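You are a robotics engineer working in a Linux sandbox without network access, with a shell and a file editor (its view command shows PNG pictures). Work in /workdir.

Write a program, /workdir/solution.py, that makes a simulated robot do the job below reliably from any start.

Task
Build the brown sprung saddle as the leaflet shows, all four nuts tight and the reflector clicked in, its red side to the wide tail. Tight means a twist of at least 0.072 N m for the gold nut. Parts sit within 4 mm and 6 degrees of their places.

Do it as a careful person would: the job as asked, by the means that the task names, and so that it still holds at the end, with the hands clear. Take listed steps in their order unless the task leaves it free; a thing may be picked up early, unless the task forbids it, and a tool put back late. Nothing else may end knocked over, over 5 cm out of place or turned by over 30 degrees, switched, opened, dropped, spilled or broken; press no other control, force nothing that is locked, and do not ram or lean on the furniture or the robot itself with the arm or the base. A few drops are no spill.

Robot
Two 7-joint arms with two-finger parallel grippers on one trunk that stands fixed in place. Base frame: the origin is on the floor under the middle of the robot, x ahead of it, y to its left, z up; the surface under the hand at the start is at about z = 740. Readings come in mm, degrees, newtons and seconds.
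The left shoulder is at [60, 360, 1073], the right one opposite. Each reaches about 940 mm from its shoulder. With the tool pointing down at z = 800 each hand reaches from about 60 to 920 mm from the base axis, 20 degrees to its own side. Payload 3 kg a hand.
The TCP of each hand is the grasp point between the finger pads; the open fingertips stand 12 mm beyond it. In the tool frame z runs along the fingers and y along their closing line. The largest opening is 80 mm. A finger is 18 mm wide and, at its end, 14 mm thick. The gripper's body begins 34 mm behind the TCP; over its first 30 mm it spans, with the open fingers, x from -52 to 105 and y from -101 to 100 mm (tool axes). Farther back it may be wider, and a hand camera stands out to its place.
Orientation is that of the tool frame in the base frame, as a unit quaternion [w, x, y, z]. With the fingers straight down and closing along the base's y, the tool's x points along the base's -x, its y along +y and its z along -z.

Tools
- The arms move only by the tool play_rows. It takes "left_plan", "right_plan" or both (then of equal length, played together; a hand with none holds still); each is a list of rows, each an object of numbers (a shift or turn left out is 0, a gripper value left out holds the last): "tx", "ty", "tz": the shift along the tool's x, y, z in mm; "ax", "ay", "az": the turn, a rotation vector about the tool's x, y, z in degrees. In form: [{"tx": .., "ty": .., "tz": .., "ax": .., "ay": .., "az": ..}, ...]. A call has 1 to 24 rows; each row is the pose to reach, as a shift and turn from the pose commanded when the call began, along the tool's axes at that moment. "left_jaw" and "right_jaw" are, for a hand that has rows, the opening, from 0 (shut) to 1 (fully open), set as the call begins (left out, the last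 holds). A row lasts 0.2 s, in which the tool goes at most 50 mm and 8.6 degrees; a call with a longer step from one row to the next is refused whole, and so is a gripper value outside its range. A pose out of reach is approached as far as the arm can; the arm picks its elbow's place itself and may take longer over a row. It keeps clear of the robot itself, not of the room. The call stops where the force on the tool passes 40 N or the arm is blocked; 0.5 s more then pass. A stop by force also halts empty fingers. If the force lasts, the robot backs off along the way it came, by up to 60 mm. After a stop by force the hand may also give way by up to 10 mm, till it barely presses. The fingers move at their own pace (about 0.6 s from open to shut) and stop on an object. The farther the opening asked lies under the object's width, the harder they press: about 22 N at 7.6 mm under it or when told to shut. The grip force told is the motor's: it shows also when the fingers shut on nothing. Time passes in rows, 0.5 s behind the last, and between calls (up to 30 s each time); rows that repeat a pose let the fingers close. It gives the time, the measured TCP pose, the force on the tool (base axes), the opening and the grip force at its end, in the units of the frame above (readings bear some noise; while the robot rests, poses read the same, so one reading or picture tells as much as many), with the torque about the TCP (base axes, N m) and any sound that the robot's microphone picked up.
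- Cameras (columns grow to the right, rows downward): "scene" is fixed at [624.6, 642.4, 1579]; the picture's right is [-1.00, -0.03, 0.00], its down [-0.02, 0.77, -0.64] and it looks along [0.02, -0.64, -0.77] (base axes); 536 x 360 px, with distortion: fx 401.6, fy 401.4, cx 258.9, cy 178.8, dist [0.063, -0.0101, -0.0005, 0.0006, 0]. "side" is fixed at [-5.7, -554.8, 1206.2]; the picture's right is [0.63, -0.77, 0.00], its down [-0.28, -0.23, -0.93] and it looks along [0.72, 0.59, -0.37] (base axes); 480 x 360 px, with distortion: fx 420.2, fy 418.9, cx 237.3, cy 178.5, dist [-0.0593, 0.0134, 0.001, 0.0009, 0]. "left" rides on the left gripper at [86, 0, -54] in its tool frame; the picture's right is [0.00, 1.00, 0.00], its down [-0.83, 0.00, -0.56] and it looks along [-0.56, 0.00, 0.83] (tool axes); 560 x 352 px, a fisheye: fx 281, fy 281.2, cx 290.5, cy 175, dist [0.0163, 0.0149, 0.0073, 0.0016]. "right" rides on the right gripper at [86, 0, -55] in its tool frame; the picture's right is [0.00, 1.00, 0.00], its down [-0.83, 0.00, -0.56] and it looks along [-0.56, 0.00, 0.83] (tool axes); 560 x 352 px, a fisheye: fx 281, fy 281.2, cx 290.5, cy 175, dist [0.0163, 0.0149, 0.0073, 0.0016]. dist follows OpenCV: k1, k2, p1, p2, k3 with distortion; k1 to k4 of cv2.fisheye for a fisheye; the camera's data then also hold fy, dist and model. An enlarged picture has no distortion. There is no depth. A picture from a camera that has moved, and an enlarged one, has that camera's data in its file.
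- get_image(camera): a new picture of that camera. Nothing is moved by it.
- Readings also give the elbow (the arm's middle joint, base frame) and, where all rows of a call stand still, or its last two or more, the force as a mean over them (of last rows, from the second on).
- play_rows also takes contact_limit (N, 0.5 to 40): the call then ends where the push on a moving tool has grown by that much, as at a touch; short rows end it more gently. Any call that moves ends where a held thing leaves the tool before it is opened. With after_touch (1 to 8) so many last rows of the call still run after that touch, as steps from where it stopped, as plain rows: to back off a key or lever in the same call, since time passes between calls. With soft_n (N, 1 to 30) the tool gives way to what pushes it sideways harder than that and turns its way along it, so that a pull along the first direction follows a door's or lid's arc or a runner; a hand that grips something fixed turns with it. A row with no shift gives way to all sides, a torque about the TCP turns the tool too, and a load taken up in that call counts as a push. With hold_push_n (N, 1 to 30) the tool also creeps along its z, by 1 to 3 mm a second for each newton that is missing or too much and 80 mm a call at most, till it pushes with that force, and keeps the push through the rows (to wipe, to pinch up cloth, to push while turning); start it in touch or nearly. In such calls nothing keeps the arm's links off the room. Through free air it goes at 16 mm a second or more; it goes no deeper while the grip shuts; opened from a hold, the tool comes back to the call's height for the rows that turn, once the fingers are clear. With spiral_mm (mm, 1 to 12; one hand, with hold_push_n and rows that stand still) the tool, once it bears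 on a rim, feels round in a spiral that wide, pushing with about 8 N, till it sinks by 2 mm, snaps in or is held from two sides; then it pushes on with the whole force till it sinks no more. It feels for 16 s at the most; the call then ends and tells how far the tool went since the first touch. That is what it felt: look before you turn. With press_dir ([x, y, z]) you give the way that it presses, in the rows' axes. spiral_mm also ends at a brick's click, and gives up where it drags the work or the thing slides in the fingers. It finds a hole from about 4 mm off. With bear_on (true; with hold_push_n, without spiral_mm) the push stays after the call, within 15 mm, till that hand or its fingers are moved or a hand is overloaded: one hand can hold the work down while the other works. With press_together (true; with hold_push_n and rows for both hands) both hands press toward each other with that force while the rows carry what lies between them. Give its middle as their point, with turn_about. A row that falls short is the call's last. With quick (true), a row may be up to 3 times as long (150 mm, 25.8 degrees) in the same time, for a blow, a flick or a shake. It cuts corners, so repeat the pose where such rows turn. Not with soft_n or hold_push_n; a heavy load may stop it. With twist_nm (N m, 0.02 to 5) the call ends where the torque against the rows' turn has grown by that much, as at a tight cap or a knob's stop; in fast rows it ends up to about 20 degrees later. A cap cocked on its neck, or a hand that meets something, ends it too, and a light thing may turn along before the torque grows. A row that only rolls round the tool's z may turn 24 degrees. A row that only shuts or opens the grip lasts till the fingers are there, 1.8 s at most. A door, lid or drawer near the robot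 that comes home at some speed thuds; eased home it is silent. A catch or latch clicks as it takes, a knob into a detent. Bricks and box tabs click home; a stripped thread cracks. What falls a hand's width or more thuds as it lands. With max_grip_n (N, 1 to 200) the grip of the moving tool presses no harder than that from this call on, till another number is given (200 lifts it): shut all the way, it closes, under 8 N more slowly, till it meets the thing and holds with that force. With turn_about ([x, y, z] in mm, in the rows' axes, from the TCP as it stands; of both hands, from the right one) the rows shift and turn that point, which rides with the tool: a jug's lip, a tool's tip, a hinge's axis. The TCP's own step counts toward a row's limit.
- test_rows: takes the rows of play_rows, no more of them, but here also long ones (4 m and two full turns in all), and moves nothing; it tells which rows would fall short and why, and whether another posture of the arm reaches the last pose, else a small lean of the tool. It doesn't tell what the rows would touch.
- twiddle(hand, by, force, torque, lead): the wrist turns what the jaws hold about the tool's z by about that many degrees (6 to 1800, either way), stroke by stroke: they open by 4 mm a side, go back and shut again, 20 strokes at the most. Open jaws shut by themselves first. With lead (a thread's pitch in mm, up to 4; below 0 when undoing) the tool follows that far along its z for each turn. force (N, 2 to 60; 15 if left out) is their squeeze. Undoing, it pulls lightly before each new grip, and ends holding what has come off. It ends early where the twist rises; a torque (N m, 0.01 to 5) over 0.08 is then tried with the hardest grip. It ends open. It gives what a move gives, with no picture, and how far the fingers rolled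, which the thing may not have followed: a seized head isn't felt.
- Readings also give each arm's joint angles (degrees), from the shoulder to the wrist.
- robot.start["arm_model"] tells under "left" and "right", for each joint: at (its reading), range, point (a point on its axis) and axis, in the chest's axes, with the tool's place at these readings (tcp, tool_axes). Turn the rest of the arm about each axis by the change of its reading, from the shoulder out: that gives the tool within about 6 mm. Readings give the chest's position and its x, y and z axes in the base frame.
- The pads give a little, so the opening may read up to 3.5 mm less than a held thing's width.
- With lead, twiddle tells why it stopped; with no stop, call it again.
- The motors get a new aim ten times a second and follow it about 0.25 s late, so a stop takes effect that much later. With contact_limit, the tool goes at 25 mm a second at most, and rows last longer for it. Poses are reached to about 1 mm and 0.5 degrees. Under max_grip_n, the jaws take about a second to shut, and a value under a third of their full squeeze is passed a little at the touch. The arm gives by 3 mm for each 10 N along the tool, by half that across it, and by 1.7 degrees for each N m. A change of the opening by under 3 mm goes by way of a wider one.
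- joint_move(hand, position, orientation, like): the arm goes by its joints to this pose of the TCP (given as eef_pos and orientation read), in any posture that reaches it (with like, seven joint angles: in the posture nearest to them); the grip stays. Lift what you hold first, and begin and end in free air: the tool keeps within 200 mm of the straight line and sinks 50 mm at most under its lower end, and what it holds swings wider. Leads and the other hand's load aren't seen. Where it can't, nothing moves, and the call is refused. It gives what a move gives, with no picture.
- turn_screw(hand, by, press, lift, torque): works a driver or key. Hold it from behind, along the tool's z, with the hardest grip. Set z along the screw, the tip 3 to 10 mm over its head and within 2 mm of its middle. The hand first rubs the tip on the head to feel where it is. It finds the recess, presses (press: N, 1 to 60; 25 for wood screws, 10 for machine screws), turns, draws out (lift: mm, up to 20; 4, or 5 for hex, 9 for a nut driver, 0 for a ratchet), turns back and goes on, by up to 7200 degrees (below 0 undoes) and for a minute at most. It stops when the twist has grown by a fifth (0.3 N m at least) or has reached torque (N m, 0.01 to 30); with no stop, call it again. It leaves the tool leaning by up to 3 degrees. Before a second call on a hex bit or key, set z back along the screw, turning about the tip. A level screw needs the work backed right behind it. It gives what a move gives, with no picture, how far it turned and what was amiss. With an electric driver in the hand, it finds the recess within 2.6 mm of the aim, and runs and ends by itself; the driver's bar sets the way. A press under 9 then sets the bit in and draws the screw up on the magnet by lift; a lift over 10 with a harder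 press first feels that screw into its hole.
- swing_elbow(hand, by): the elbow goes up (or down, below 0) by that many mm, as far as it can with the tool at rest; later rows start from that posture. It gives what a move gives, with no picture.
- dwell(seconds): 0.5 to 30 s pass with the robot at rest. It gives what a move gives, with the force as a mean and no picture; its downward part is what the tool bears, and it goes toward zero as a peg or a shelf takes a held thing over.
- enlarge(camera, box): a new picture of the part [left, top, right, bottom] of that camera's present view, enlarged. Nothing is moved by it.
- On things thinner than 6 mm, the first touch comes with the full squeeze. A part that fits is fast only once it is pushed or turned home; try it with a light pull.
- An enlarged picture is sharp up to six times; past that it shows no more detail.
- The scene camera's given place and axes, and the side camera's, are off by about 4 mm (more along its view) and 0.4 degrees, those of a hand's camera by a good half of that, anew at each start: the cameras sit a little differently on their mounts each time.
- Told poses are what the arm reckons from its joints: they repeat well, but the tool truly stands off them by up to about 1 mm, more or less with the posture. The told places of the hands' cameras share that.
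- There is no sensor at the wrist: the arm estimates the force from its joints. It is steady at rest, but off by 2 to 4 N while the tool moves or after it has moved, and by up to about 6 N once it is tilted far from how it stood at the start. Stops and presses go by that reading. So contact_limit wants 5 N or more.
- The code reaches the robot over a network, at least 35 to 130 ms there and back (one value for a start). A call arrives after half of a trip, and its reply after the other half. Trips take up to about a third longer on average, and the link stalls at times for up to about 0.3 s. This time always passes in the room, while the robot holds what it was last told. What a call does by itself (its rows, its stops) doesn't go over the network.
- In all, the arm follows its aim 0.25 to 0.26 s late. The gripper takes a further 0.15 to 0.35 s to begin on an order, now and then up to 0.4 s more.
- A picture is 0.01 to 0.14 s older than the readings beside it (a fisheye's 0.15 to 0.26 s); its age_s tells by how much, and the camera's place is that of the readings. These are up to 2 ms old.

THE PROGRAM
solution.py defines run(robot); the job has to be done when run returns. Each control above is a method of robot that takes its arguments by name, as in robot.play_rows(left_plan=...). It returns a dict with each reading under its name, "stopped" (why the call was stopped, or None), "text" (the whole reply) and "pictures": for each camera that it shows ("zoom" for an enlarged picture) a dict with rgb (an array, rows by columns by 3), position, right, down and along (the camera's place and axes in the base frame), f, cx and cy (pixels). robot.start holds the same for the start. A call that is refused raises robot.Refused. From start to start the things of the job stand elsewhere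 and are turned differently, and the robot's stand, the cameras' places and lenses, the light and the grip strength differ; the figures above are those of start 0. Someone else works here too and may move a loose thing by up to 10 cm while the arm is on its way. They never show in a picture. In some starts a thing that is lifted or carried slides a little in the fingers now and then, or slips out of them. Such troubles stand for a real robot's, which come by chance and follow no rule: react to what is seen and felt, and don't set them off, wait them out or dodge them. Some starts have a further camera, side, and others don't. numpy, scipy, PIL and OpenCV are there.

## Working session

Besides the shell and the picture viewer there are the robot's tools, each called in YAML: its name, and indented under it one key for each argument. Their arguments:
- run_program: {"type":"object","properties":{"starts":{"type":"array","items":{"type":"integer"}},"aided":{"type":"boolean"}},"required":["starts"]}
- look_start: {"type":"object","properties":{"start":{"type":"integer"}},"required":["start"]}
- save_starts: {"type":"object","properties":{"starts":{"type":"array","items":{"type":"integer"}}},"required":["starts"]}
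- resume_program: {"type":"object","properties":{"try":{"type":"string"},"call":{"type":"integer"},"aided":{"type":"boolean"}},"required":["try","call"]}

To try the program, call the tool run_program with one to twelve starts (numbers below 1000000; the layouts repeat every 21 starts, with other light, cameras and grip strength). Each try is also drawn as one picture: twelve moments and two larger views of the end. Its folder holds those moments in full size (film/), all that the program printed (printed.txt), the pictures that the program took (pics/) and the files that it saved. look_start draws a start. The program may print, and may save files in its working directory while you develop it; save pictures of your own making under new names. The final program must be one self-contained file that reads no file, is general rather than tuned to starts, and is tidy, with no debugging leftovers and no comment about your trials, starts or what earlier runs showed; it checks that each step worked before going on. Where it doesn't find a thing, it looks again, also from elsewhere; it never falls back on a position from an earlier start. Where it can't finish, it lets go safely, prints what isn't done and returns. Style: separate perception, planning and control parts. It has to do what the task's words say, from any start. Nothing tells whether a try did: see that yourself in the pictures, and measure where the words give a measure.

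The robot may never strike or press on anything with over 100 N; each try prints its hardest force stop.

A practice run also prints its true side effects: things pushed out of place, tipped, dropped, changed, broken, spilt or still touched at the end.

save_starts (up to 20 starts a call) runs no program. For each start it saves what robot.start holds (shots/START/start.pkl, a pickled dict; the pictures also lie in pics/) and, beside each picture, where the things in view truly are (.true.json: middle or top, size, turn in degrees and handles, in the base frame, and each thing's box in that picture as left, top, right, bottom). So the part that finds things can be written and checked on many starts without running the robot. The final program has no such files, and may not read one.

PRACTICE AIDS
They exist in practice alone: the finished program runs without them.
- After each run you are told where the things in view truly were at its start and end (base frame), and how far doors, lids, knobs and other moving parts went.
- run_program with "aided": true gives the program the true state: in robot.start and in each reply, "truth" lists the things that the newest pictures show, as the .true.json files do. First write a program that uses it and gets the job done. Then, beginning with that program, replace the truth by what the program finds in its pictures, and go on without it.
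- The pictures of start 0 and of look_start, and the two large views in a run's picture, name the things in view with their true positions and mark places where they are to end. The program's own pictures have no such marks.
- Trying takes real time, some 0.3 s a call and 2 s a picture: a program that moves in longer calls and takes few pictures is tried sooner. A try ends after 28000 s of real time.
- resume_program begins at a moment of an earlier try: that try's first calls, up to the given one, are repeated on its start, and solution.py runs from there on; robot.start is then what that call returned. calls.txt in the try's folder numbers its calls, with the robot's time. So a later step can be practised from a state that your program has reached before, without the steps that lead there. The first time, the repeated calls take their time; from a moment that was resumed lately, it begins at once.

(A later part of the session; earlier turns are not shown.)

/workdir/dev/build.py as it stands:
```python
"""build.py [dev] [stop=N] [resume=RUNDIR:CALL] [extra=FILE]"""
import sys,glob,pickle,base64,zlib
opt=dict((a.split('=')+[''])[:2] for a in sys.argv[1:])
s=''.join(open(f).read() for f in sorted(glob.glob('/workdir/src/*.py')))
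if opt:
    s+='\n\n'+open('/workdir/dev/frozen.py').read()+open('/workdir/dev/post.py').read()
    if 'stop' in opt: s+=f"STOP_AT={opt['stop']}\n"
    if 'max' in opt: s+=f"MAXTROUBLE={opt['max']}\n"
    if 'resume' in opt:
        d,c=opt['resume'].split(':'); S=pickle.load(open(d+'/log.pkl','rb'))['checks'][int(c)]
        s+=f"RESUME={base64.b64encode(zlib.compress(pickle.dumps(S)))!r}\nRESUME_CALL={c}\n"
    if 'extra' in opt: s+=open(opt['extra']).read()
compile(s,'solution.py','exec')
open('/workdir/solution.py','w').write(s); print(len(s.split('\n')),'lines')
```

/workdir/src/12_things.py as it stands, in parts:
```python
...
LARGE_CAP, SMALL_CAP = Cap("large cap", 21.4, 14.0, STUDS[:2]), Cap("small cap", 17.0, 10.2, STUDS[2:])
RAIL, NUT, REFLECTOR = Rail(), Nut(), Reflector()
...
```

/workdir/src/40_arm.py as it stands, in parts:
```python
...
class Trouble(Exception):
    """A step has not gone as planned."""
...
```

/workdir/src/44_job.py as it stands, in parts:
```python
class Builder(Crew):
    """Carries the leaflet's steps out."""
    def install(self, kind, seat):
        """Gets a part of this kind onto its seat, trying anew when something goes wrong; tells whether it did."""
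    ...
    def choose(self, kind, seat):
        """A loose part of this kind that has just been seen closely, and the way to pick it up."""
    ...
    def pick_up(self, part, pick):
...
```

resume_program:
  try: "017_start10"
  call: 148
  aided: true

```text
start 10: the program ran to its end; ended at 374 s after 35 calls; force stops 0; side effects: none; picture: runs/019_start10/film.png
truly, at the start (base frame, mm): wide coil spring middle [602.0, 167.0, 775.0], turned -10.0 degrees; large spring cap middle [874.0, 87.0, 746.0], turned -85.0 degrees; wide coil spring middle [503.0, 168.0, 768.0], turned 121.0 degrees; large spring cap middle [514.0, 321.0, 749.0], turned -85.0 degrees; slim coil spring middle [630.0, -208.0, 775.0], turned -40.0 degrees; small spring cap middle [634.0, -346.0, 758.0], turned 152.0 degrees; slim coil spring middle [513.0, -248.0, 763.0], turned -164.0 degrees; small spring cap middle [862.0, -303.0, 749.0], turned 169.0 degrees; rail frame middle [765.0, 245.0, 770.0], turned -90.0 degrees; gold nut middle [700.0, -190.0, 768.0], turned -90.0 degrees; gold nut middle [700.0, -245.0, 768.0], turned -73.0 degrees; gold nut middle [752.0, -190.0, 768.0], turned -56.0 degrees; gold nut middle [752.0, -245.0, 768.0], turned -39.0 degrees; tail reflector middle [696.0, -340.0, 772.0], turned -141.0 degrees; brown saddle middle [690.0, 0.0, 825.0], turned -90.0 degrees; saddle work board middle [690.0, 0.0, 777.0], turned -90.0 degrees
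truly, at the end (base frame, mm): wide coil spring middle [630.0, 56.0, 853.0], turned -8.0 degrees; large spring cap middle [630.0, -55.0, 877.0], turned -85.0 degrees; wide coil spring middle [630.0, -54.0, 853.0], turned 127.0 degrees; large spring cap middle [630.0, 56.0, 877.0], turned -79.0 degrees; slim coil spring middle [747.0, -33.0, 853.0], turned -44.0 degrees; small spring cap middle [634.0, -346.0, 758.0], turned 152.0 degrees; slim coil spring middle [748.0, 32.0, 853.0], turned -161.0 degrees; small spring cap middle [862.0, -303.0, 749.0], turned 169.0 degrees; rail frame middle [765.0, 245.0, 770.0], turned -90.0 degrees; gold nut middle [700.0, -190.0, 768.0], turned -90.0 degrees; gold nut middle [700.0, -245.0, 768.0], turned -73.0 degrees; gold nut middle [752.0, -190.0, 768.0], turned -56.0 degrees; gold nut middle [752.0, -245.0, 768.0], turned -39.0 degrees; tail reflector middle [696.0, -340.0, 772.0], turned -141.0 degrees
[183] Not done: small cap, small cap, rail frame, nut, nut, nut, nut, reflector
calls 183 time 373.9
```

```bash
cd /workdir && grep -n "plan_drag" -A12 runs/019_start10/dev.txt | cut -c1-170 | head -24; cat > /tmp/x_first.py <<'EOF'
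_fw=Builder.find_work
def fw(self):
    _fw(self)
    c=self.scene.board[:3,3]
    kind=REFLECTOR if c[0]>665 else SMALL_CAP
    part=min((p for p in self.scene.loose if p.kind is kind),key=lambda p:np.linalg.norm(p.at[:2,3]-((888,31) if kind is REFLECTOR else (812,-122))))
    if kind is REFLECTOR:
        self.scene.loose=[p for p in self.scene.loose if p.kind is not RAIL]
        self.install(kind,kind.seats[0])
    else:
        self.scene.loose=[p for p in self.scene.loose if p.kind is not kind]+[part]
        part,pick=self.choose(kind,kind.seats[0]); self.pick_up(part,pick)
    raise Trouble('end')
Builder.find_work=fw
EOF
sed -i 's/        self.scene.loose=\[p for p in self.scene.loose if p.kind is not RAIL\]/        pass/' /tmp/x_first.py; python3 dev/build.py dev max=1 extra=/tmp/x_first.py
```

```text
13:[154 305s] #5 plan_drag/drag 2s left lean 34 turn -180 str 712 open 0 hooked True slopes [20. 26.] by [ 0. 90.  0.] cost -1.3
14-[158 322s]    ease True short [0.2 0.3 0.2] F [-0.8, 1.3, 0.7] w 0.0
15-[159 324s]     reply ["stopped in row 2 (left hand): the force on the tool changed by as much as was asked; the commanded pose now lies on the row's line, as far along
16-[159 324s]    ease False short [1.3 0.8 6.1] F [-0.6, 1.2, 0.3] w 0.0
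17-[161 330s] #6 plan_pick/likeliest 1s [874.6 159.  745.5] cost 8.4 left lean 21 turn -170 str 705 griplean 21 skew 0 spare False
18-[166 340s] #7 fit_part/refit 0s large cap [871.  157.2 745.3] tilt 4 sup 0.11 err [ -4.  -15.8  -0.7] truetilt 0 moved [-3.6 -1.8 -0.2]
19-[166 340s] #8 spot_parts/inspect 4s 
20-        large cap [875.3 173.3 745.3] tilt 1 sup 0.61 err [ 0.3  0.3 -0.7] truetilt 0
21-        reflector [820.7 222.1 777.4] tilt 16 sup 0.30 err [124.7 562.1   5.4] truetilt 0 dyaw -131
22-        reflector [790.9 226.9 781.1] tilt 3 sup 0.28 err [ 94.9 566.9   9.1] truetilt 0 dyaw -39
23-        reflector [826.6 265.1 773.2] tilt 24 sup 0.52 err [130.6 605.1   1.2] truetilt 0 dyaw -130
24-        reflector [959.3 171.1 760.9] tilt 17 sup 0.32 err [263.3 511.1 -11.1] truetilt 0 dyaw -125
25-[166 340s] #9 polished/inspect 1s large cap [875.2 173.3 745.3] tilt 1 sup 0.61 err [ 0.2  0.3 -0.7] truetilt 0 moved [-0.  0.  0.]
2115 lines
```

run_program:
  starts: [8,2]
  aided: true

```text
start 8: the program ran to its end; ended at 161 s after 62 calls; force stops 0; side effects: none; picture: runs/020_start8/film.png
truly, at the start (base frame, mm): wide coil spring middle [457.0, 18.0, 763.0], turned 73.0 degrees; large spring cap middle [600.0, 85.0, 764.0], turned -90.0 degrees; wide coil spring middle [554.0, 163.0, 775.0], turned -176.0 degrees; large spring cap middle [497.0, 228.0, 758.0], turned -88.0 degrees; slim coil spring middle [462.0, -322.0, 763.0], turned -121.0 degrees; small spring cap middle [812.0, -122.0, 749.0], turned -11.0 degrees; slim coil spring middle [729.0, -439.0, 775.0], turned 75.0 degrees; small spring cap middle [636.0, -412.0, 758.0], turned 169.0 degrees; rail frame middle [715.0, 145.0, 770.0], turned -90.0 degrees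; gold nut middle [650.0, -290.0, 768.0], turned -90.0 degrees; gold nut middle [650.0, -345.0, 768.0], turned -73.0 degrees; gold nut middle [702.0, -290.0, 768.0], turned -56.0 degrees; gold nut middle [702.0, -345.0, 768.0], turned -39.0 degrees; tail reflector middle [793.0, -315.0, 772.0], turned -94.0 degrees; brown saddle middle [640.0, -100.0, 825.0], turned -90.0 degrees; saddle work board middle [640.0, -100.0, 777.0], turned -90.0 degrees
truly, at the end (base frame, mm): wide coil spring middle [457.0, 18.0, 763.0], turned 73.0 degrees; large spring cap middle [600.0, 85.0, 764.0], turned -90.0 degrees; wide coil spring middle [554.0, 163.0, 775.0], turned -176.0 degrees; large spring cap middle [497.0, 228.0, 758.0], turned -88.0 degrees; slim coil spring middle [462.0, -322.0, 763.0], turned -121.0 degrees; small spring cap middle [543.0, -399.0, 758.0], turned -41.0 degrees; slim coil spring middle [729.0, -439.0, 775.0], turned 75.0 degrees; small spring cap middle [636.0, -412.0, 758.0], turned 169.0 degrees; rail frame middle [715.0, 145.0, 770.0], turned -90.0 degrees; gold nut middle [650.0, -290.0, 768.0], turned -90.0 degrees; gold nut middle [650.0, -345.0, 768.0], turned -73.0 degrees; gold nut middle [702.0, -290.0, 768.0], turned -56.0 degrees; gold nut middle [702.0, -345.0, 768.0], turned -39.0 degrees; tail reflector middle [793.0, -323.0, 772.0], turned -96.0 degrees
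[56] end
[62] Not done: wide spring, wide spring, slim spring, slim spring, large cap, large cap, small cap, small cap, rail frame, nut, nut, nut, nut, reflector
calls 62 time 160.6

start 2: the program ran to its end; ended at 515 s after 152 calls; force stops 0; side effects: none; picture: runs/020_start2/film.png
truly, at the start (base frame, mm): wide coil spring middle [643.0, 246.0, 775.0], turned -105.0 degrees; large spring cap middle [655.0, 116.0, 761.0], turned 80.0 degrees; wide coil spring middle [563.0, 296.0, 775.0], turned -111.0 degrees; large spring cap middle [506.0, -35.0, 746.0], turned -2.0 degrees; slim coil spring middle [666.0, -354.0, 775.0], turned -89.0 degrees; small spring cap middle [821.0, -287.0, 763.0], turned -179.0 degrees; slim coil spring middle [603.0, -398.0, 775.0], turned -28.0 degrees; small spring cap middle [518.0, -259.0, 749.0], turned 46.0 degrees; rail frame middle [765.0, 195.0, 770.0], turned -90.0 degrees; gold nut middle [700.0, -240.0, 768.0], turned -90.0 degrees; gold nut middle [700.0, -295.0, 768.0], turned -73.0 degrees; gold nut middle [752.0, -240.0, 768.0], turned -56.0 degrees; gold nut middle [752.0, -295.0, 768.0], turned -39.0 degrees; tail reflector middle [888.0, 31.0, 760.0], turned 93.0 degrees; brown saddle middle [690.0, -50.0, 825.0], turned -90.0 degrees; saddle work board middle [690.0, -50.0, 777.0], turned -90.0 degrees
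truly, at the end (base frame, mm): wide coil spring middle [643.0, 246.0, 775.0], turned -105.0 degrees; large spring cap middle [655.0, 116.0, 761.0], turned 80.0 degrees; wide coil spring middle [563.0, 296.0, 775.0], turned -111.0 degrees; large spring cap middle [506.0, -35.0, 746.0], turned -2.0 degrees; slim coil spring middle [666.0, -354.0, 775.0], turned -89.0 degrees; small spring cap middle [821.0, -287.0, 763.0], turned -179.0 degrees; slim coil spring middle [603.0, -398.0, 775.0], turned -28.0 degrees; small spring cap middle [518.0, -259.0, 749.0], turned 46.0 degrees; rail frame middle [765.0, 195.0, 770.0], turned -90.0 degrees; gold nut middle [700.0, -240.0, 768.0], turned -90.0 degrees; gold nut middle [700.0, -295.0, 768.0], turned -73.0 degrees; gold nut middle [752.0, -240.0, 768.0], turned -56.0 degrees; gold nut middle [752.0, -295.0, 768.0], turned -39.0 degrees; tail reflector middle [888.0, 31.0, 760.0], turned 93.0 degrees; brown saddle middle [690.0, -50.0, 825.0], turned -90.0 degrees; saddle work board middle [690.0, -50.0, 777.0], turned -90.0 degrees
[88] reflector: none is to be found where a hand can take it
[152] reflector: none is to be found where a hand can take it
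py", line 1948, in run
    builder.find_work()
    ~~~~~~~~~~~~~~~~~^^
  File "solution.py", line 2109, in fw
    self.install(kind,kind.seats[0])
    ~~~~~~~~~~~~^^^^^^^^^^^^^^^^^^^^
  File "solution.py", line 2076, in install
    return _install(self,kind,seat)
  File "solution.py", line 1688, in install
    print(f"{kind.name}: {trouble}")
    ~~~~~^^^^^^^^^^^^^^^^^^^^^^^^^^^
  File "solution.py", line 2004, in print
    if DEV['troubles']>MAXTROUBLE and sys._getframe(1).f_code.co_name=='install': raise RuntimeError('too many troubles')
                                                                                  ^^^^^^^^^^^^^^^^^^^^^^^^^^^^^^^^^^^^^^^
RuntimeError: too many troubles

calls 152 time 515.3
```

```bash
cd /workdir; grep -n "plan_drag" -A9 runs/020_start8/dev.txt | cut -c1-170 | head -30; echo; grep -v "^        [wslnr][ilamu][dirlt]" runs/020_start2/dev.txt | cut -c1-170 | sed -n 1,60p
```

```text
33:[28 65s] #11 plan_drag/drag 4s right lean 40 turn -36 str 712 open 80.0 hooked True slopes [22.4 31.3] by [ -0. -80.   0.] cost 10.6
34-[32 84s]    ease True short [-0.4  0.1  0.2] F [0.6, -1.9, -0.6] w 80.1
35-[33 85s]     reply ["stopped in row 2 (right hand): the force on the tool changed by as much as was asked; the commanded pose now lies on the row's line, as far along 
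36-[33 85s]    ease False short [-0.5 -0.2  7.6] F [-0.7, -1.2, 0.3] w 80.1
37-[35 91s] #12 plan_pick/likeliest 2s [ 811.  -186.6  748.5] cost 25.2 right lean 1 turn 179 str 691 griplean 21 skew 0 spare True
38-[39 98s] #13 fit_part/refit 0s small cap [ 809.5 -185.9  748.3] tilt 21 sup 0.08 err [ -9.5 -61.9   2.3] truetilt 0 moved [-1.5  0.7 -0.2]
39-[39 98s] #14 spot_parts/inspect 3s 
40-        small cap [ 818.4 -124.3  746.2] tilt 1 sup 0.62 err [-0.6 -0.3  0.2] truetilt 0
41-        reflector [ 791.  -319.9  766.7] tilt 87 sup 0.40 err [-2.  -0.9 -5.3] truetilt 0 dyaw 66
42-        reflector [ 730.8 -178.   774.9] tilt 9 sup 0.25 err [-62.2 141.    2.9] truetilt 0 dyaw -59
--
46:[39 98s] #18 plan_drag/drag 4s right lean 38 turn -46 str 707 open 80.0 hooked True slopes [22.1 29.6] by [ -0. -90.   0.] cost 5.6
47-[42 115s]    ease True short [ 0.3 -0.2  0.6] F [-1.2, -1.2, 0.1] w 80.1
48-[43 116s]     reply ["stopped in row 2 (right hand): the force on the tool changed by as much as was asked; the commanded pose now lies on the row's line, as far along
49-[43 116s]    ease False short [ 0.  -0.6  5.2] F [0.1, -0.7, -0.3] w 80.1
50-[45 122s] #19 plan_pick/likeliest 1s [ 818.5 -195.   745.6] cost 5.7 right lean 7 turn 170 str 677 griplean 7 skew 0 spare False
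51-[49 128s] #20 fit_part/refit 0s small cap [ 818.3 -199.2  745.2] tilt 8 sup 0.10 err [ 0.3 11.8 -0.8] truetilt 0 moved [-0.2 -4.2 -0.4]
52-[49 128s] #21 spot_parts/inspect 3s 
53-        small cap [ 817.7 -211.5  745.6] tilt 1 sup 0.51 err [-0.3 -0.5 -0.4] truetilt 0
54-        reflector [ 934.1 -272.   756.4] tilt 3 sup 0.40 err [141.1  51.  -15.6] truetilt 0 dyaw -77
55-        reflector [788.1 -98.3 765.5] tilt 23 sup 0.40 err [ -4.9 224.7  -6.5] truetilt 0 dyaw 6

[4 4s] #0 find_saddle/find_work 1s [692.5 -56.7 823.4] [ 0.2 -0.1 -3. ]
[4 4s] #1 find_leaflet/find_work 1s [930.6  23.8 733.2] [ 0.1  0.1 -1.3]
[6 10s] #2 find_mount/calibrate 0s [-1.7 -1.5 -0.1] sup 0.87
[14 20s] #3 find_mount/calibrate 0s [-3.2 -0.2  4.8] sup 0.81
[23 29s] #4 fit_saddle/find_work 0s moved [-2.5  6.8  0.1] 3.0 sup 0.34 n 1347 err [-0.   0.1 -6.5] yaw 0.0/0.0
[23 29s] #5 spot_parts/_chart 26s 
        small cap [ 517.4 -260.2  751. ] tilt 10 sup 0.54 err [-0.6 -1.2  2. ] truetilt 20
        small cap [ 821.5 -286.3  758.4] tilt 22 sup 0.54 err [ 0.5  0.7 -4.6] truetilt 36
        reflector [991.9 396.8 754.1] tilt 12 sup 0.42 err [103.9 365.8  -5.9] truetilt 0 dyaw 94
        reflector [474.3 296.6 748.5] tilt 4 sup 0.48 err [-413.7  265.6  -11.5] truetilt 0 dyaw -3
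        reflector [903.7  32.8 756.3] tilt 83 sup 0.42 err [15.7  1.8 -3.7] truetilt 0 dyaw 169
        reflector [954.8 389.9 765.6] tilt 12 sup 0.35 err [ 66.8 358.9   5.6] truetilt 0 dyaw 101
[23 29s] ========= reflector [-108.    0.   20.]
[23 29s] #6 plan_pick/likeliest 0s [991.9 396.8 754.1] NONE
[23 29s] #7 plan_pick/likeliest 0s [474.3 296.6 748.5] cost 3.6 left lean 4 turn -0 str 358 griplean 0 skew 0 spare False
[23 29s] #8 plan_pick/likeliest 0s [903.7  32.8 756.3] NONE
[23 29s] #9 plan_pick/likeliest 2s [954.8 389.9 765.6] cost 19.6 left lean 42 turn 10 str 695 griplean 45 skew 0 spare True
[28 67s] #10 fit_part/refit 0s reflector [470.5 296.3 746.7] tilt 5 sup 0.10 err [-417.5  265.3  -13.3] truetilt 0 dyaw -5 moved [-3.8 -0.3 -1.8]
[28 67s] #11 spot_parts/inspect 4s 
        reflector [460.2 333.5 754.6] tilt 6 sup 0.31 err [-427.8  302.5   -5.4] truetilt 0 dyaw -6
        reflector [526.4 292.5 766. ] tilt 7 sup 0.36 err [-361.6  261.5    6. ] truetilt 0 dyaw 3
[28 67s] #12 plan_pick/likeliest 0s [991.9 396.8 754.1] NONE
[28 67s] #13 plan_pick/likeliest 0s [903.7  32.8 756.3] NONE
[28 67s] #14 plan_pick/likeliest 3s [954.8 389.9 765.6] cost 18.1 left lean 42 turn 10 str 695 griplean 45 skew 0 spare True
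[28 67s] #15 plan_pick/likeliest 0s [460.2 333.5 754.6] cost 2.8 left lean 6 turn -3 str 334 griplean 0 skew 0 spare False
[28 67s] #16 plan_pick/likeliest 0s [526.4 292.5 766. ] cost 3.0 left lean 7 turn 6 str 392 griplean 0 skew 0 spare False
[32 79s] #17 fit_part/refit 0s reflector [529.1 292.1 767.3] tilt 7 sup 0.25 err [-358.9  261.1    7.3] truetilt 0 dyaw 0 moved [ 2.8 -0.3  1.4]
[32 79s] #18 spot_parts/inspect 3s 
        reflector [527.5 291.8 771.3] tilt 4 sup 0.28 err [-360.5  260.8   11.3] truetilt 0 dyaw -2
[32 79s] #19 polished/inspect 1s slim spring [561.6 296.1 774.1] tilt 1 sup 0.54 err [-104.4  650.1   -0.9] truetilt 0 moved [ 0.5  0.5 -0.8]
[32 79s] #20 polished/inspect 1s reflector [526.7 291.6 772.9] tilt 2 sup 0.29 err [-361.3  260.6   12.9] truetilt 0 dyaw -2 moved [-0.8 -0.2  1.6]
[32 79s] #21 plan_pick/likeliest 0s [991.9 396.8 754.1] NONE
[32 79s] #22 plan_pick/likeliest 0s [903.7  32.8 756.3] NONE
[32 79s] #23 plan_pick/likeliest 2s [954.8 389.9 765.6] cost 18.1 left lean 42 turn 10 str 695 griplean 45 skew 0 spare True
[32 79s] #24 plan_pick/likeliest 0s [460.2 333.5 754.6] cost 2.8 left lean 6 turn -3 str 334 griplean 0 skew 0 spare False
[36 91s] #25 fit_part/refit 0s reflector [458.7 333.5 753.9] tilt 5 sup 0.29 err [-429.3  302.5   -6.1] truetilt 0 dyaw -6 moved [-1.6 -0.  -0.7]
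[36 91s] #26 spot_parts/inspect 3s 
        reflector [457.6 386.2 745.8] tilt 100 sup 0.40 err [-430.4  355.2  -14.2] truetilt 0 dyaw -25
        reflector [459.1 290.2 753.1] tilt 3 sup 0.35 err [-428.9  259.2   -6.9] truetilt 0 dyaw -3
        reflector [529.5 285.6 762.3] tilt 2 sup 0.53 err [-358.5  254.6    2.3] truetilt 0 dyaw -3
        reflector [531.8 251.6 759.8] tilt 2 sup 0.67 err [-356.2  220.6   -0.2] truetilt 0 dyaw -1
        reflector [428.8 359.  751.6] tilt 1 sup 0.26 err [-459.2  328.    -8.4] truetilt 0 dyaw -41
        reflector [458.7 333.5 753.9] tilt 5 sup 0.29 err [-429.3  302.5   -6.1] truetilt 0 dyaw -6
[36 91s] #27 polished/inspect 1s reflector [458.2 325.7 754.8] tilt 3 sup 0.31 err [-429.8  294.7   -5.2] truetilt 0 dyaw -4 moved [-0.5 -7.8  0.9]
[36 91s] #28 plan_pick/likeliest 0s [991.9 396.8 754.1] NONE
[36 91s] #29 plan_pick/likeliest 0s [903.7  32.8 756.3] NONE
[36 91s] #30 plan_pick/likeliest 2s [954.8 389.9 765.6] cost 18.1 left lean 42 turn 10 str 695 griplean 45 skew 0 spare True
[36 91s] #31 plan_pick/likeliest 2s [457.6 386.2 745.8] NONE
[36 91s] #32 plan_pick/likeliest 0s [459.1 290.2 753.1] cost 1.6 left lean 3 turn -0 str 341 griplean 0 skew 0 spare False
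[36 91s] #33 plan_pick/likeliest 3s [529.5 285.6 762.3] cost 11.1 left lean 2 turn -22 str 386 griplean 0 skew 22 spare False
[36 91s] #34 plan_pick/likeliest 4s [531.8 251.6 759.8] cost 11.8 left lean 2 turn -88 str 410 griplean 0 skew 0 spare True
[36 91s] #35 plan_pick/likeliest 0s [428.8 359.  751.6] cost 2.1 left lean 1 turn -38 str 300 griplean 0 skew 0 spare False
[40 110s] #36 fit_part/refit 0s reflector [532.5 251.1 761.4] tilt 2 sup 0.28 err [-355.5  220.1    1.4] truetilt 0 dyaw -2 moved [ 0.6 -0.4  1.6]
[40 110s] #37 spot_parts/inspect 5s 
        reflector [530.2 282.7 765.7] tilt 2 sup 0.35 err [-357.8  251.7    5.7] truetilt 0 dyaw -2
        reflector [532.5 251.1 761.4] tilt 2 sup 0.28 err [-355.5  220.1    1.4] truetilt 0 dyaw -2
[40 110s] #38 polished/inspect 1s reflector [529.7 291.4 766.7] tilt 2 sup 0.38 err [-358.3  260.4    6.7] truetilt 0 dyaw -2 moved [-0.5  8.8  1. ]
[40 110s] #39 polished/inspect 1s reflector [532.5 239.6 761.5] tilt 2 sup 0.33 err [-355.5  208.6    1.5] truetilt 0 dyaw -2 moved [ -0.  -11.5   0.1]
[40 110s] #40 plan_pick/likeliest 0s [991.9 396.8 754.1] NONE
[40 110s] #41 plan_pick/likeliest 0s [903.7  32.8 756.3] NONE
```

```bash
cd /workdir; wc -l src/*.py; ls runs | tail -20; cat src/26_find.py
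```

```text
   81 src/00_head.py
  142 src/10_model.py
  269 src/12_things.py
  201 src/20_view.py
  117 src/24_scene.py
  223 src/26_find.py
  384 src/30_plan.py
  129 src/40_arm.py
  126 src/42_crew.py
  282 src/44_job.py
 1954 total
007_start2
008_start5
009_start5
010_start5
011_start5
012_start5
013_start5
014_start5
015_start3
015_start5
016_start0
016_start3
016_start5
016_start7
017_start10
017_start8
018_start10
019_start10
020_start2
020_start8


class Chart:
    """The views laid over a piece of the ground: how yellow, dark, shiny and red each place looks."""

    HEIGHT, CELL = 14.0, 2

    def __init__(self, views, ground, centre, half, screens):
        self.corner = np.round(centre[:2] - half)
        points = np.zeros((4 * int(half[0] / 2), 4 * int(half[1] / 2), 3))
        points[..., :2] = np.moveaxis(np.indices(points.shape[:2]), 0, -1) + self.corner
        points[..., 2] = ground.under(points) + self.HEIGHT
        self.points, coarse = points[1::self.CELL, 1::self.CELL], points[2::4, 2::4]
        sums, self.weight = dict.fromkeys((YELLOW, DARK, SHINY, RED), 0), np.zeros(self.points.shape[:2], np.float32)
        for view in views:
            seen = view.sees(coarse.reshape(-1, 3), screens).reshape(coarse.shape[:2]).astype(np.uint8)
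            steep = unit(view.eye - coarse)[..., 2] ** 6 * view.f[0] / np.linalg.norm(view.eye - coarse, axis=-1)
            weight = cv2.resize(cv2.erode(seen, disc(1)) * steep, self.weight.shape[::-1], interpolation=cv2.INTER_NEAREST)
            pixels = cv2.resize(view.pixels(self.points.reshape(-1, 3)).reshape(*weight.shape, 2), points.shape[1::-1])
            blur = max(0.5, 0.4 * view.f[0] / (view.eye[2] - points[0, 0, 2]))
            self.weight += weight
            for look, amount in self._looks(view.sample(pixels, blur)).items():
                sums[look] = sums[look] + weight * amount
        self.looks = {look: (total / np.maximum(self.weight, 1e-6)).astype(np.float32) for look, total in sums.items()}

    def _looks(self, rgb):
        def shrunk(values):
            return cv2.resize(values, self.weight.shape[::-1], interpolation=cv2.INTER_AREA)

        light = np.log(rgb[..., 1] + 15)
        yellow = shrunk(np.clip((yellowness(rgb) - 0.26) / 0.15, 0, 1))
        dark = np.clip((cv2.morphologyEx(shrunk(light), cv2.MORPH_BLACKHAT, disc(13)) - 0.3) / 0.35, 0, 1)
        tinted = np.clip((np.abs(rgb[..., 0] - rgb[..., 2]) / (rgb[..., 0] + rgb[..., 2] + 20) - 0.15) / 0.1, 0, 1)
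        ridges = np.clip(cv2.morphologyEx(light, cv2.MORPH_TOPHAT, disc(3)) / 0.3 - 0.2, 0, 1)
        shine = cv2.dilate(shrunk(ridges), disc(1)) * (1 - cv2.dilate(shrunk(tinted), disc(1)))
        red = shrunk(np.clip((redness(rgb) - 0.12) / 0.1, 0, 1)) * (1 - yellow)
        return {YELLOW: yellow, DARK: dark, SHINY: shine, RED: red}

    def erase(self, things, margin, looks=(YELLOW, DARK, SHINY)):
        """Wipes out what the things themselves put on the chart."""
        blank = Relief(self.corner, np.zeros(np.array(self.weight.shape) * self.CELL))
        covered = blank.with_things(things).under(self.points, margin) > 0
        for look in looks:
            self.looks[look][covered] = 0

    def peaks(self, look, stencils, apart, least, most):
        """The best matches of the stencils: the place of each, and its score for every stencil."""
        scores = np.array([cv2.filter2D(self.looks[look], -1, s, borderType=cv2.BORDER_REPLICATE) for s in stencils])
        best, found = scores.max(0) * (self.weight > 0), []
        while len(found) < most and best.max() > least:
            i, j = np.unravel_index(best.argmax(), best.shape)
            found.append((self.points[i, j] - self.HEIGHT * UP, scores[:, i, j]))
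            cv2.circle(best, (int(j), int(i)), int(apart / self.CELL), 0, -1)
        return found


def stencil(inside, band, weight=1):
    """A filter that gives the mean over the cells inside, less the weighted mean over a band round them."""
    inside = inside.astype(np.uint8)
    around = cv2.dilate(inside, disc(band + 1)) - cv2.dilate(inside, disc(1))
    return (inside / inside.sum() - weight * around / around.sum()).astype(np.float32)


def top_view(shape, at):
    """Which cells of a chart the shape covers when it stands at the chart's middle."""
    half = 2 * int(0.5 * np.linalg.norm(shape.corners(), axis=1).max() + 8)
    return Relief(np.full(2, -half), np.full((2 * half + 1,) * 2, -99.0)).with_things([(shape, at)]).heights[::2, ::2] > -99


@functools.lru_cache(maxsize=None)
def lies_of(kind):
    """The ways in which a kind may lie, as (number of its rest, pose, stencil)."""
    lies = [(k, spin(turn) @ rest) for k, rest in enumerate(kind.rests)
            for turn in range(0, 360, 15 if not kind.turns else 30 if abs(rest[2, 2]) < 0.5 else 360)]
    return [(k, lie, stencil(top_view(kind.bulk, lie), 3, 2 if kind.look == YELLOW else 1)) for k, lie in lies]


def best_views(views, point, screens, most=3):
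    """The views that show a point best, from different places."""
    probes = point + np.vstack([ring(12, 10, 6), 15 * UP])
    worth = [view.sees(probes, screens).mean() ** 2 * view.f[0] / np.linalg.norm(view.eye - point) for view in views]
    chosen = []
    for k in np.argsort(worth)[::-1]:
        if worth[k] > 0.1 * max(worth) and all(np.linalg.norm(views[k].eye - other.eye) > 15 for other in chosen):
            chosen.append(views[k])
    return chosen[:most]


def fit_part(kind, guess, views, screens, shift, tilt, turn):
    """Fits a part that may be off the guess by about so many mm and degrees."""
    shift = np.broadcast_to(shift, 3)
    reach = 2.4 * max(shift.max(), np.radians(max(tilt, 0 if kind.turns else turn)) * kind.radius / 2)
    fit = fit_shape(kind.shape, guess, views, [*shift, tilt, tilt, turn], reach, screens)
    return Part(kind, fit.at, fit.support * min(1.0, fit.count / 40))


def refit(part, views, screens, move=np.eye(4)):
    return fit_part(part.kind, part.at @ move, views, screens, 2.5, part.kind.wobble / 2, part.kind.whirl / 2)


def polished(part, views, screens):
    """The best fit near a part's pose."""
    for _ in range(2):
        part = max([part] + [refit(part, views, screens, echo) for echo in part.kind.echoes], key=lambda fit: fit.support)
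    return facing(part, views, screens)


def facing(part, views, screens=()):
    """The part, turned round if it is the reflector and the views show its red side on the other face."""
    votes = 0
    for view, side in itertools.product(views if part.kind is REFLECTOR else (), (-1, 1)):
        points = carry(part.at, block((5.5 * side,), (-16, -8, 0, 8, 16), (0, 6, 12)))
        points = points[view.sees(points, screens)]
        if len(points) and side * part.at[:3, 0] @ unit(view.eye - points[0]) > 0.15:
            votes -= side * np.sign(redness(view.sample(view.pixels(points)[None], 1)) - 0.2).sum()
    return part if votes >= 0 else Part(part.kind, part.at @ spin(180), part.support)


def is_seated(part, seat):
    askew = angle(part.at[:3, 2], seat[:3, 2]) if part.kind.turns else twist_between(part.at, seat)
    return part.support > part.kind.doubtful and distance(part.at, seat) < 3.5 and askew < 5


def guesses(kind, place, scores):
    """The poses worth trying for a kind whose stencils scored so at a place."""
    lies, found = lies_of(kind), []
    for rest in range(len(kind.rests)):
        ranked = sorted((k for k, lie in enumerate(lies) if lie[0] == rest), key=lambda k: -scores[k])
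        if scores[ranked[0]] > (0.85 if kind is RAIL else 0.5) * scores.max():
            found += [shifted(lies[ranked[0]][1], place) @ variant for variant in kind.variants(rest)]
    return found


def identify(kinds, place, scores, views, screens):
    """The part among the kinds that best explains the views of a place."""
    tries = [fit_part(kind, guess, views, screens, (4, 4, 5), kind.wobble, kind.whirl)
             for kind, score in zip(kinds, scores) for guess in guesses(kind, place, score)]
    tries.sort(key=lambda part: -part.support)
    return max((refit(part, views, screens) for part in tries[:3]), key=lambda part: part.support)


def spot_parts(scene, views, centre, half, hunches=(), decoys=()):
    """The loose parts that the views show within a rectangle; a hunch stands unless a better part is found in its place."""
    built = [(part.kind.bulk, scene.saddle @ part.at) for part in scene.fitted]
    screens = scene.furniture()[1:] + built
    chart = Chart(views, scene.ground, centre, np.asarray(half), screens + [(WORK_BOARD, scene.board), (STUDS_SHAPE, scene.saddle)])
    chart.erase(built, 6)
    chart.erase([(Shape(6).wire(RIM.wires[:, :3], 12), scene.saddle), (STUDS_SHAPE, scene.saddle)], 2, (DARK, SHINY))
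    for decoy in decoys:
        chart.erase([(decoy.kind.bulk, decoy.at)], 6, [decoy.kind.look])
    found = []
    for group in ([LARGE_CAP, SMALL_CAP], [RAIL], [WIDE_SPRING, SLIM_SPRING], [NUT], [REFLECTOR]):
        kinds = [kind for kind in group if scene.missing(kind)]
        if not kinds:
            continue
        stencils = [[lie[2] for lie in lies_of(kind)] for kind in kinds]
        most = sum(scene.missing(kind) for kind in kinds) + 5
        for place, scores in chart.peaks(kinds[0].look, sum(stencils, []), 1.8 * kinds[0].radius, kinds[0].faintest, most):
            near = best_views(views, place, screens)
            if not near:
                continue
            place[2] = (place[2] + scene.fixtures.under(place, 4)) / 2 if kinds != [NUT] else scene.fixtures.under(place, 8)
            part = identify(kinds, place, np.split(scores, len(kinds)), near, screens + [(p.kind.bulk, p.at) for p in found])
            part.score = scores.max()
            if part.support > part.kind.doubtful and all(distance(part.at, other.at) > 14 for other in found):
                found.append(part)
                chart.erase([(part.kind.bulk, part.at)], 9)
    for hunch in hunches:
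        rivals = [part for part in found if distance(part.at, hunch.at) < 14]
        if hunch.support > max([hunch.kind.doubtful] + [part.support for part in rivals]):
            found = [part for part in found if part not in rivals] + [hunch]
    return [facing(part, views, screens) for part in found]


def find_saddle(views, table):
    """The saddle's pose by its brown rim, or None."""
    ground = Relief(np.array([200, -500]), np.full((900, 1000), table - TABLE - 6))
    chart = Chart(views, ground, np.array([650, 0]), np.array([400, 450]), ())
    turns = [spin(turn) for turn in range(0, 360, 15)]
    rim = Shape(6).wire(RIM.wires[:, :3], 10)
    fits = []
    for place, scores in chart.peaks(RED, [stencil(top_view(rim, turn), 5) for turn in turns], 60, 0.1, 2):
        for flip in (spin(0), spin(180)):
            guess = pose([*place[:2], table - TABLE]) @ turns[scores.argmax()] @ flip
            fits.append(fit_shape(RIM, guess, views, [10, 10, 4, 0.3, 0.3, 8], 30, tolerance=2))
    best = max(fits, key=lambda fit: fit.support, default=None)
    return best.at if best and best.support > 0.2 else None


def find_leaflet(views, board):
    """The leaflet's pose, searched for beyond the saddle, or None."""
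    starts = itertools.product((200, 260, 320), (-120, -40, 40, 120), (-12, 12))
    fits = [fit_shape(LEAFLET, board @ pose((x, y, TABLE), (0, 0, turn)), views, [25, 30, 2, 0.3, 0.3, 7], 60,
                      [(SHELL, board)], 2) for x, y, turn in starts]
    best = max(fits, key=lambda fit: fit.support)
    return best.at if best.support > 0.3 else None


def find_mount(views):
    """The camera's true pose on the hand, from views of the open fingers told in the tool's frame."""
    fit = fit_shape(pads_shape(WIDEST), pose(MOUNT[:3, 3]), views, [2.5, 2.5, 2.5, 0.2, 0.2, 0.2], 8, tolerance=0.12)
    return Fit(pose(MOUNT[:3, 3]) @ inverse(fit.at) @ MOUNT, fit.support, fit.count)


def fit_saddle(scene, views, shift, rise, turn, screens=()):
    """The saddle's pose by its studs and socket, from where it was last seen."""
    screens = [(SHELL, scene.saddle), *scene.parts(), *screens]
    return fit_shape(STUDS_SHAPE, scene.saddle, views, [shift, shift, rise, 0.05, 0.05, turn], 2.5 * shift, screens)


def fit_held(held, views):
    """The pose of the part in the fingers, from views told in the tool's frame."""
    kind = held.kind

    def fitted(guess, shift, swivel):
        freedom = [shift, 0.3, shift, 0.7, swivel, 0.7]
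        fit = fit_shape(kind.shape, guess, views, freedom, 2.5 * shift)
        return Part(kind, fit.at, fit.support)

    near = fitted(held.at, 1.5, 2)
    slid = max((fitted(pose(turn=(0, swivel, 0)) @ held.at, 4, 6) for swivel in (-14, 0, 14)), key=lambda part: part.support)
    slid = fitted(slid.at, 1.5, 2)
    return facing(slid if slid.support > 1.15 * near.support else near, views)
```

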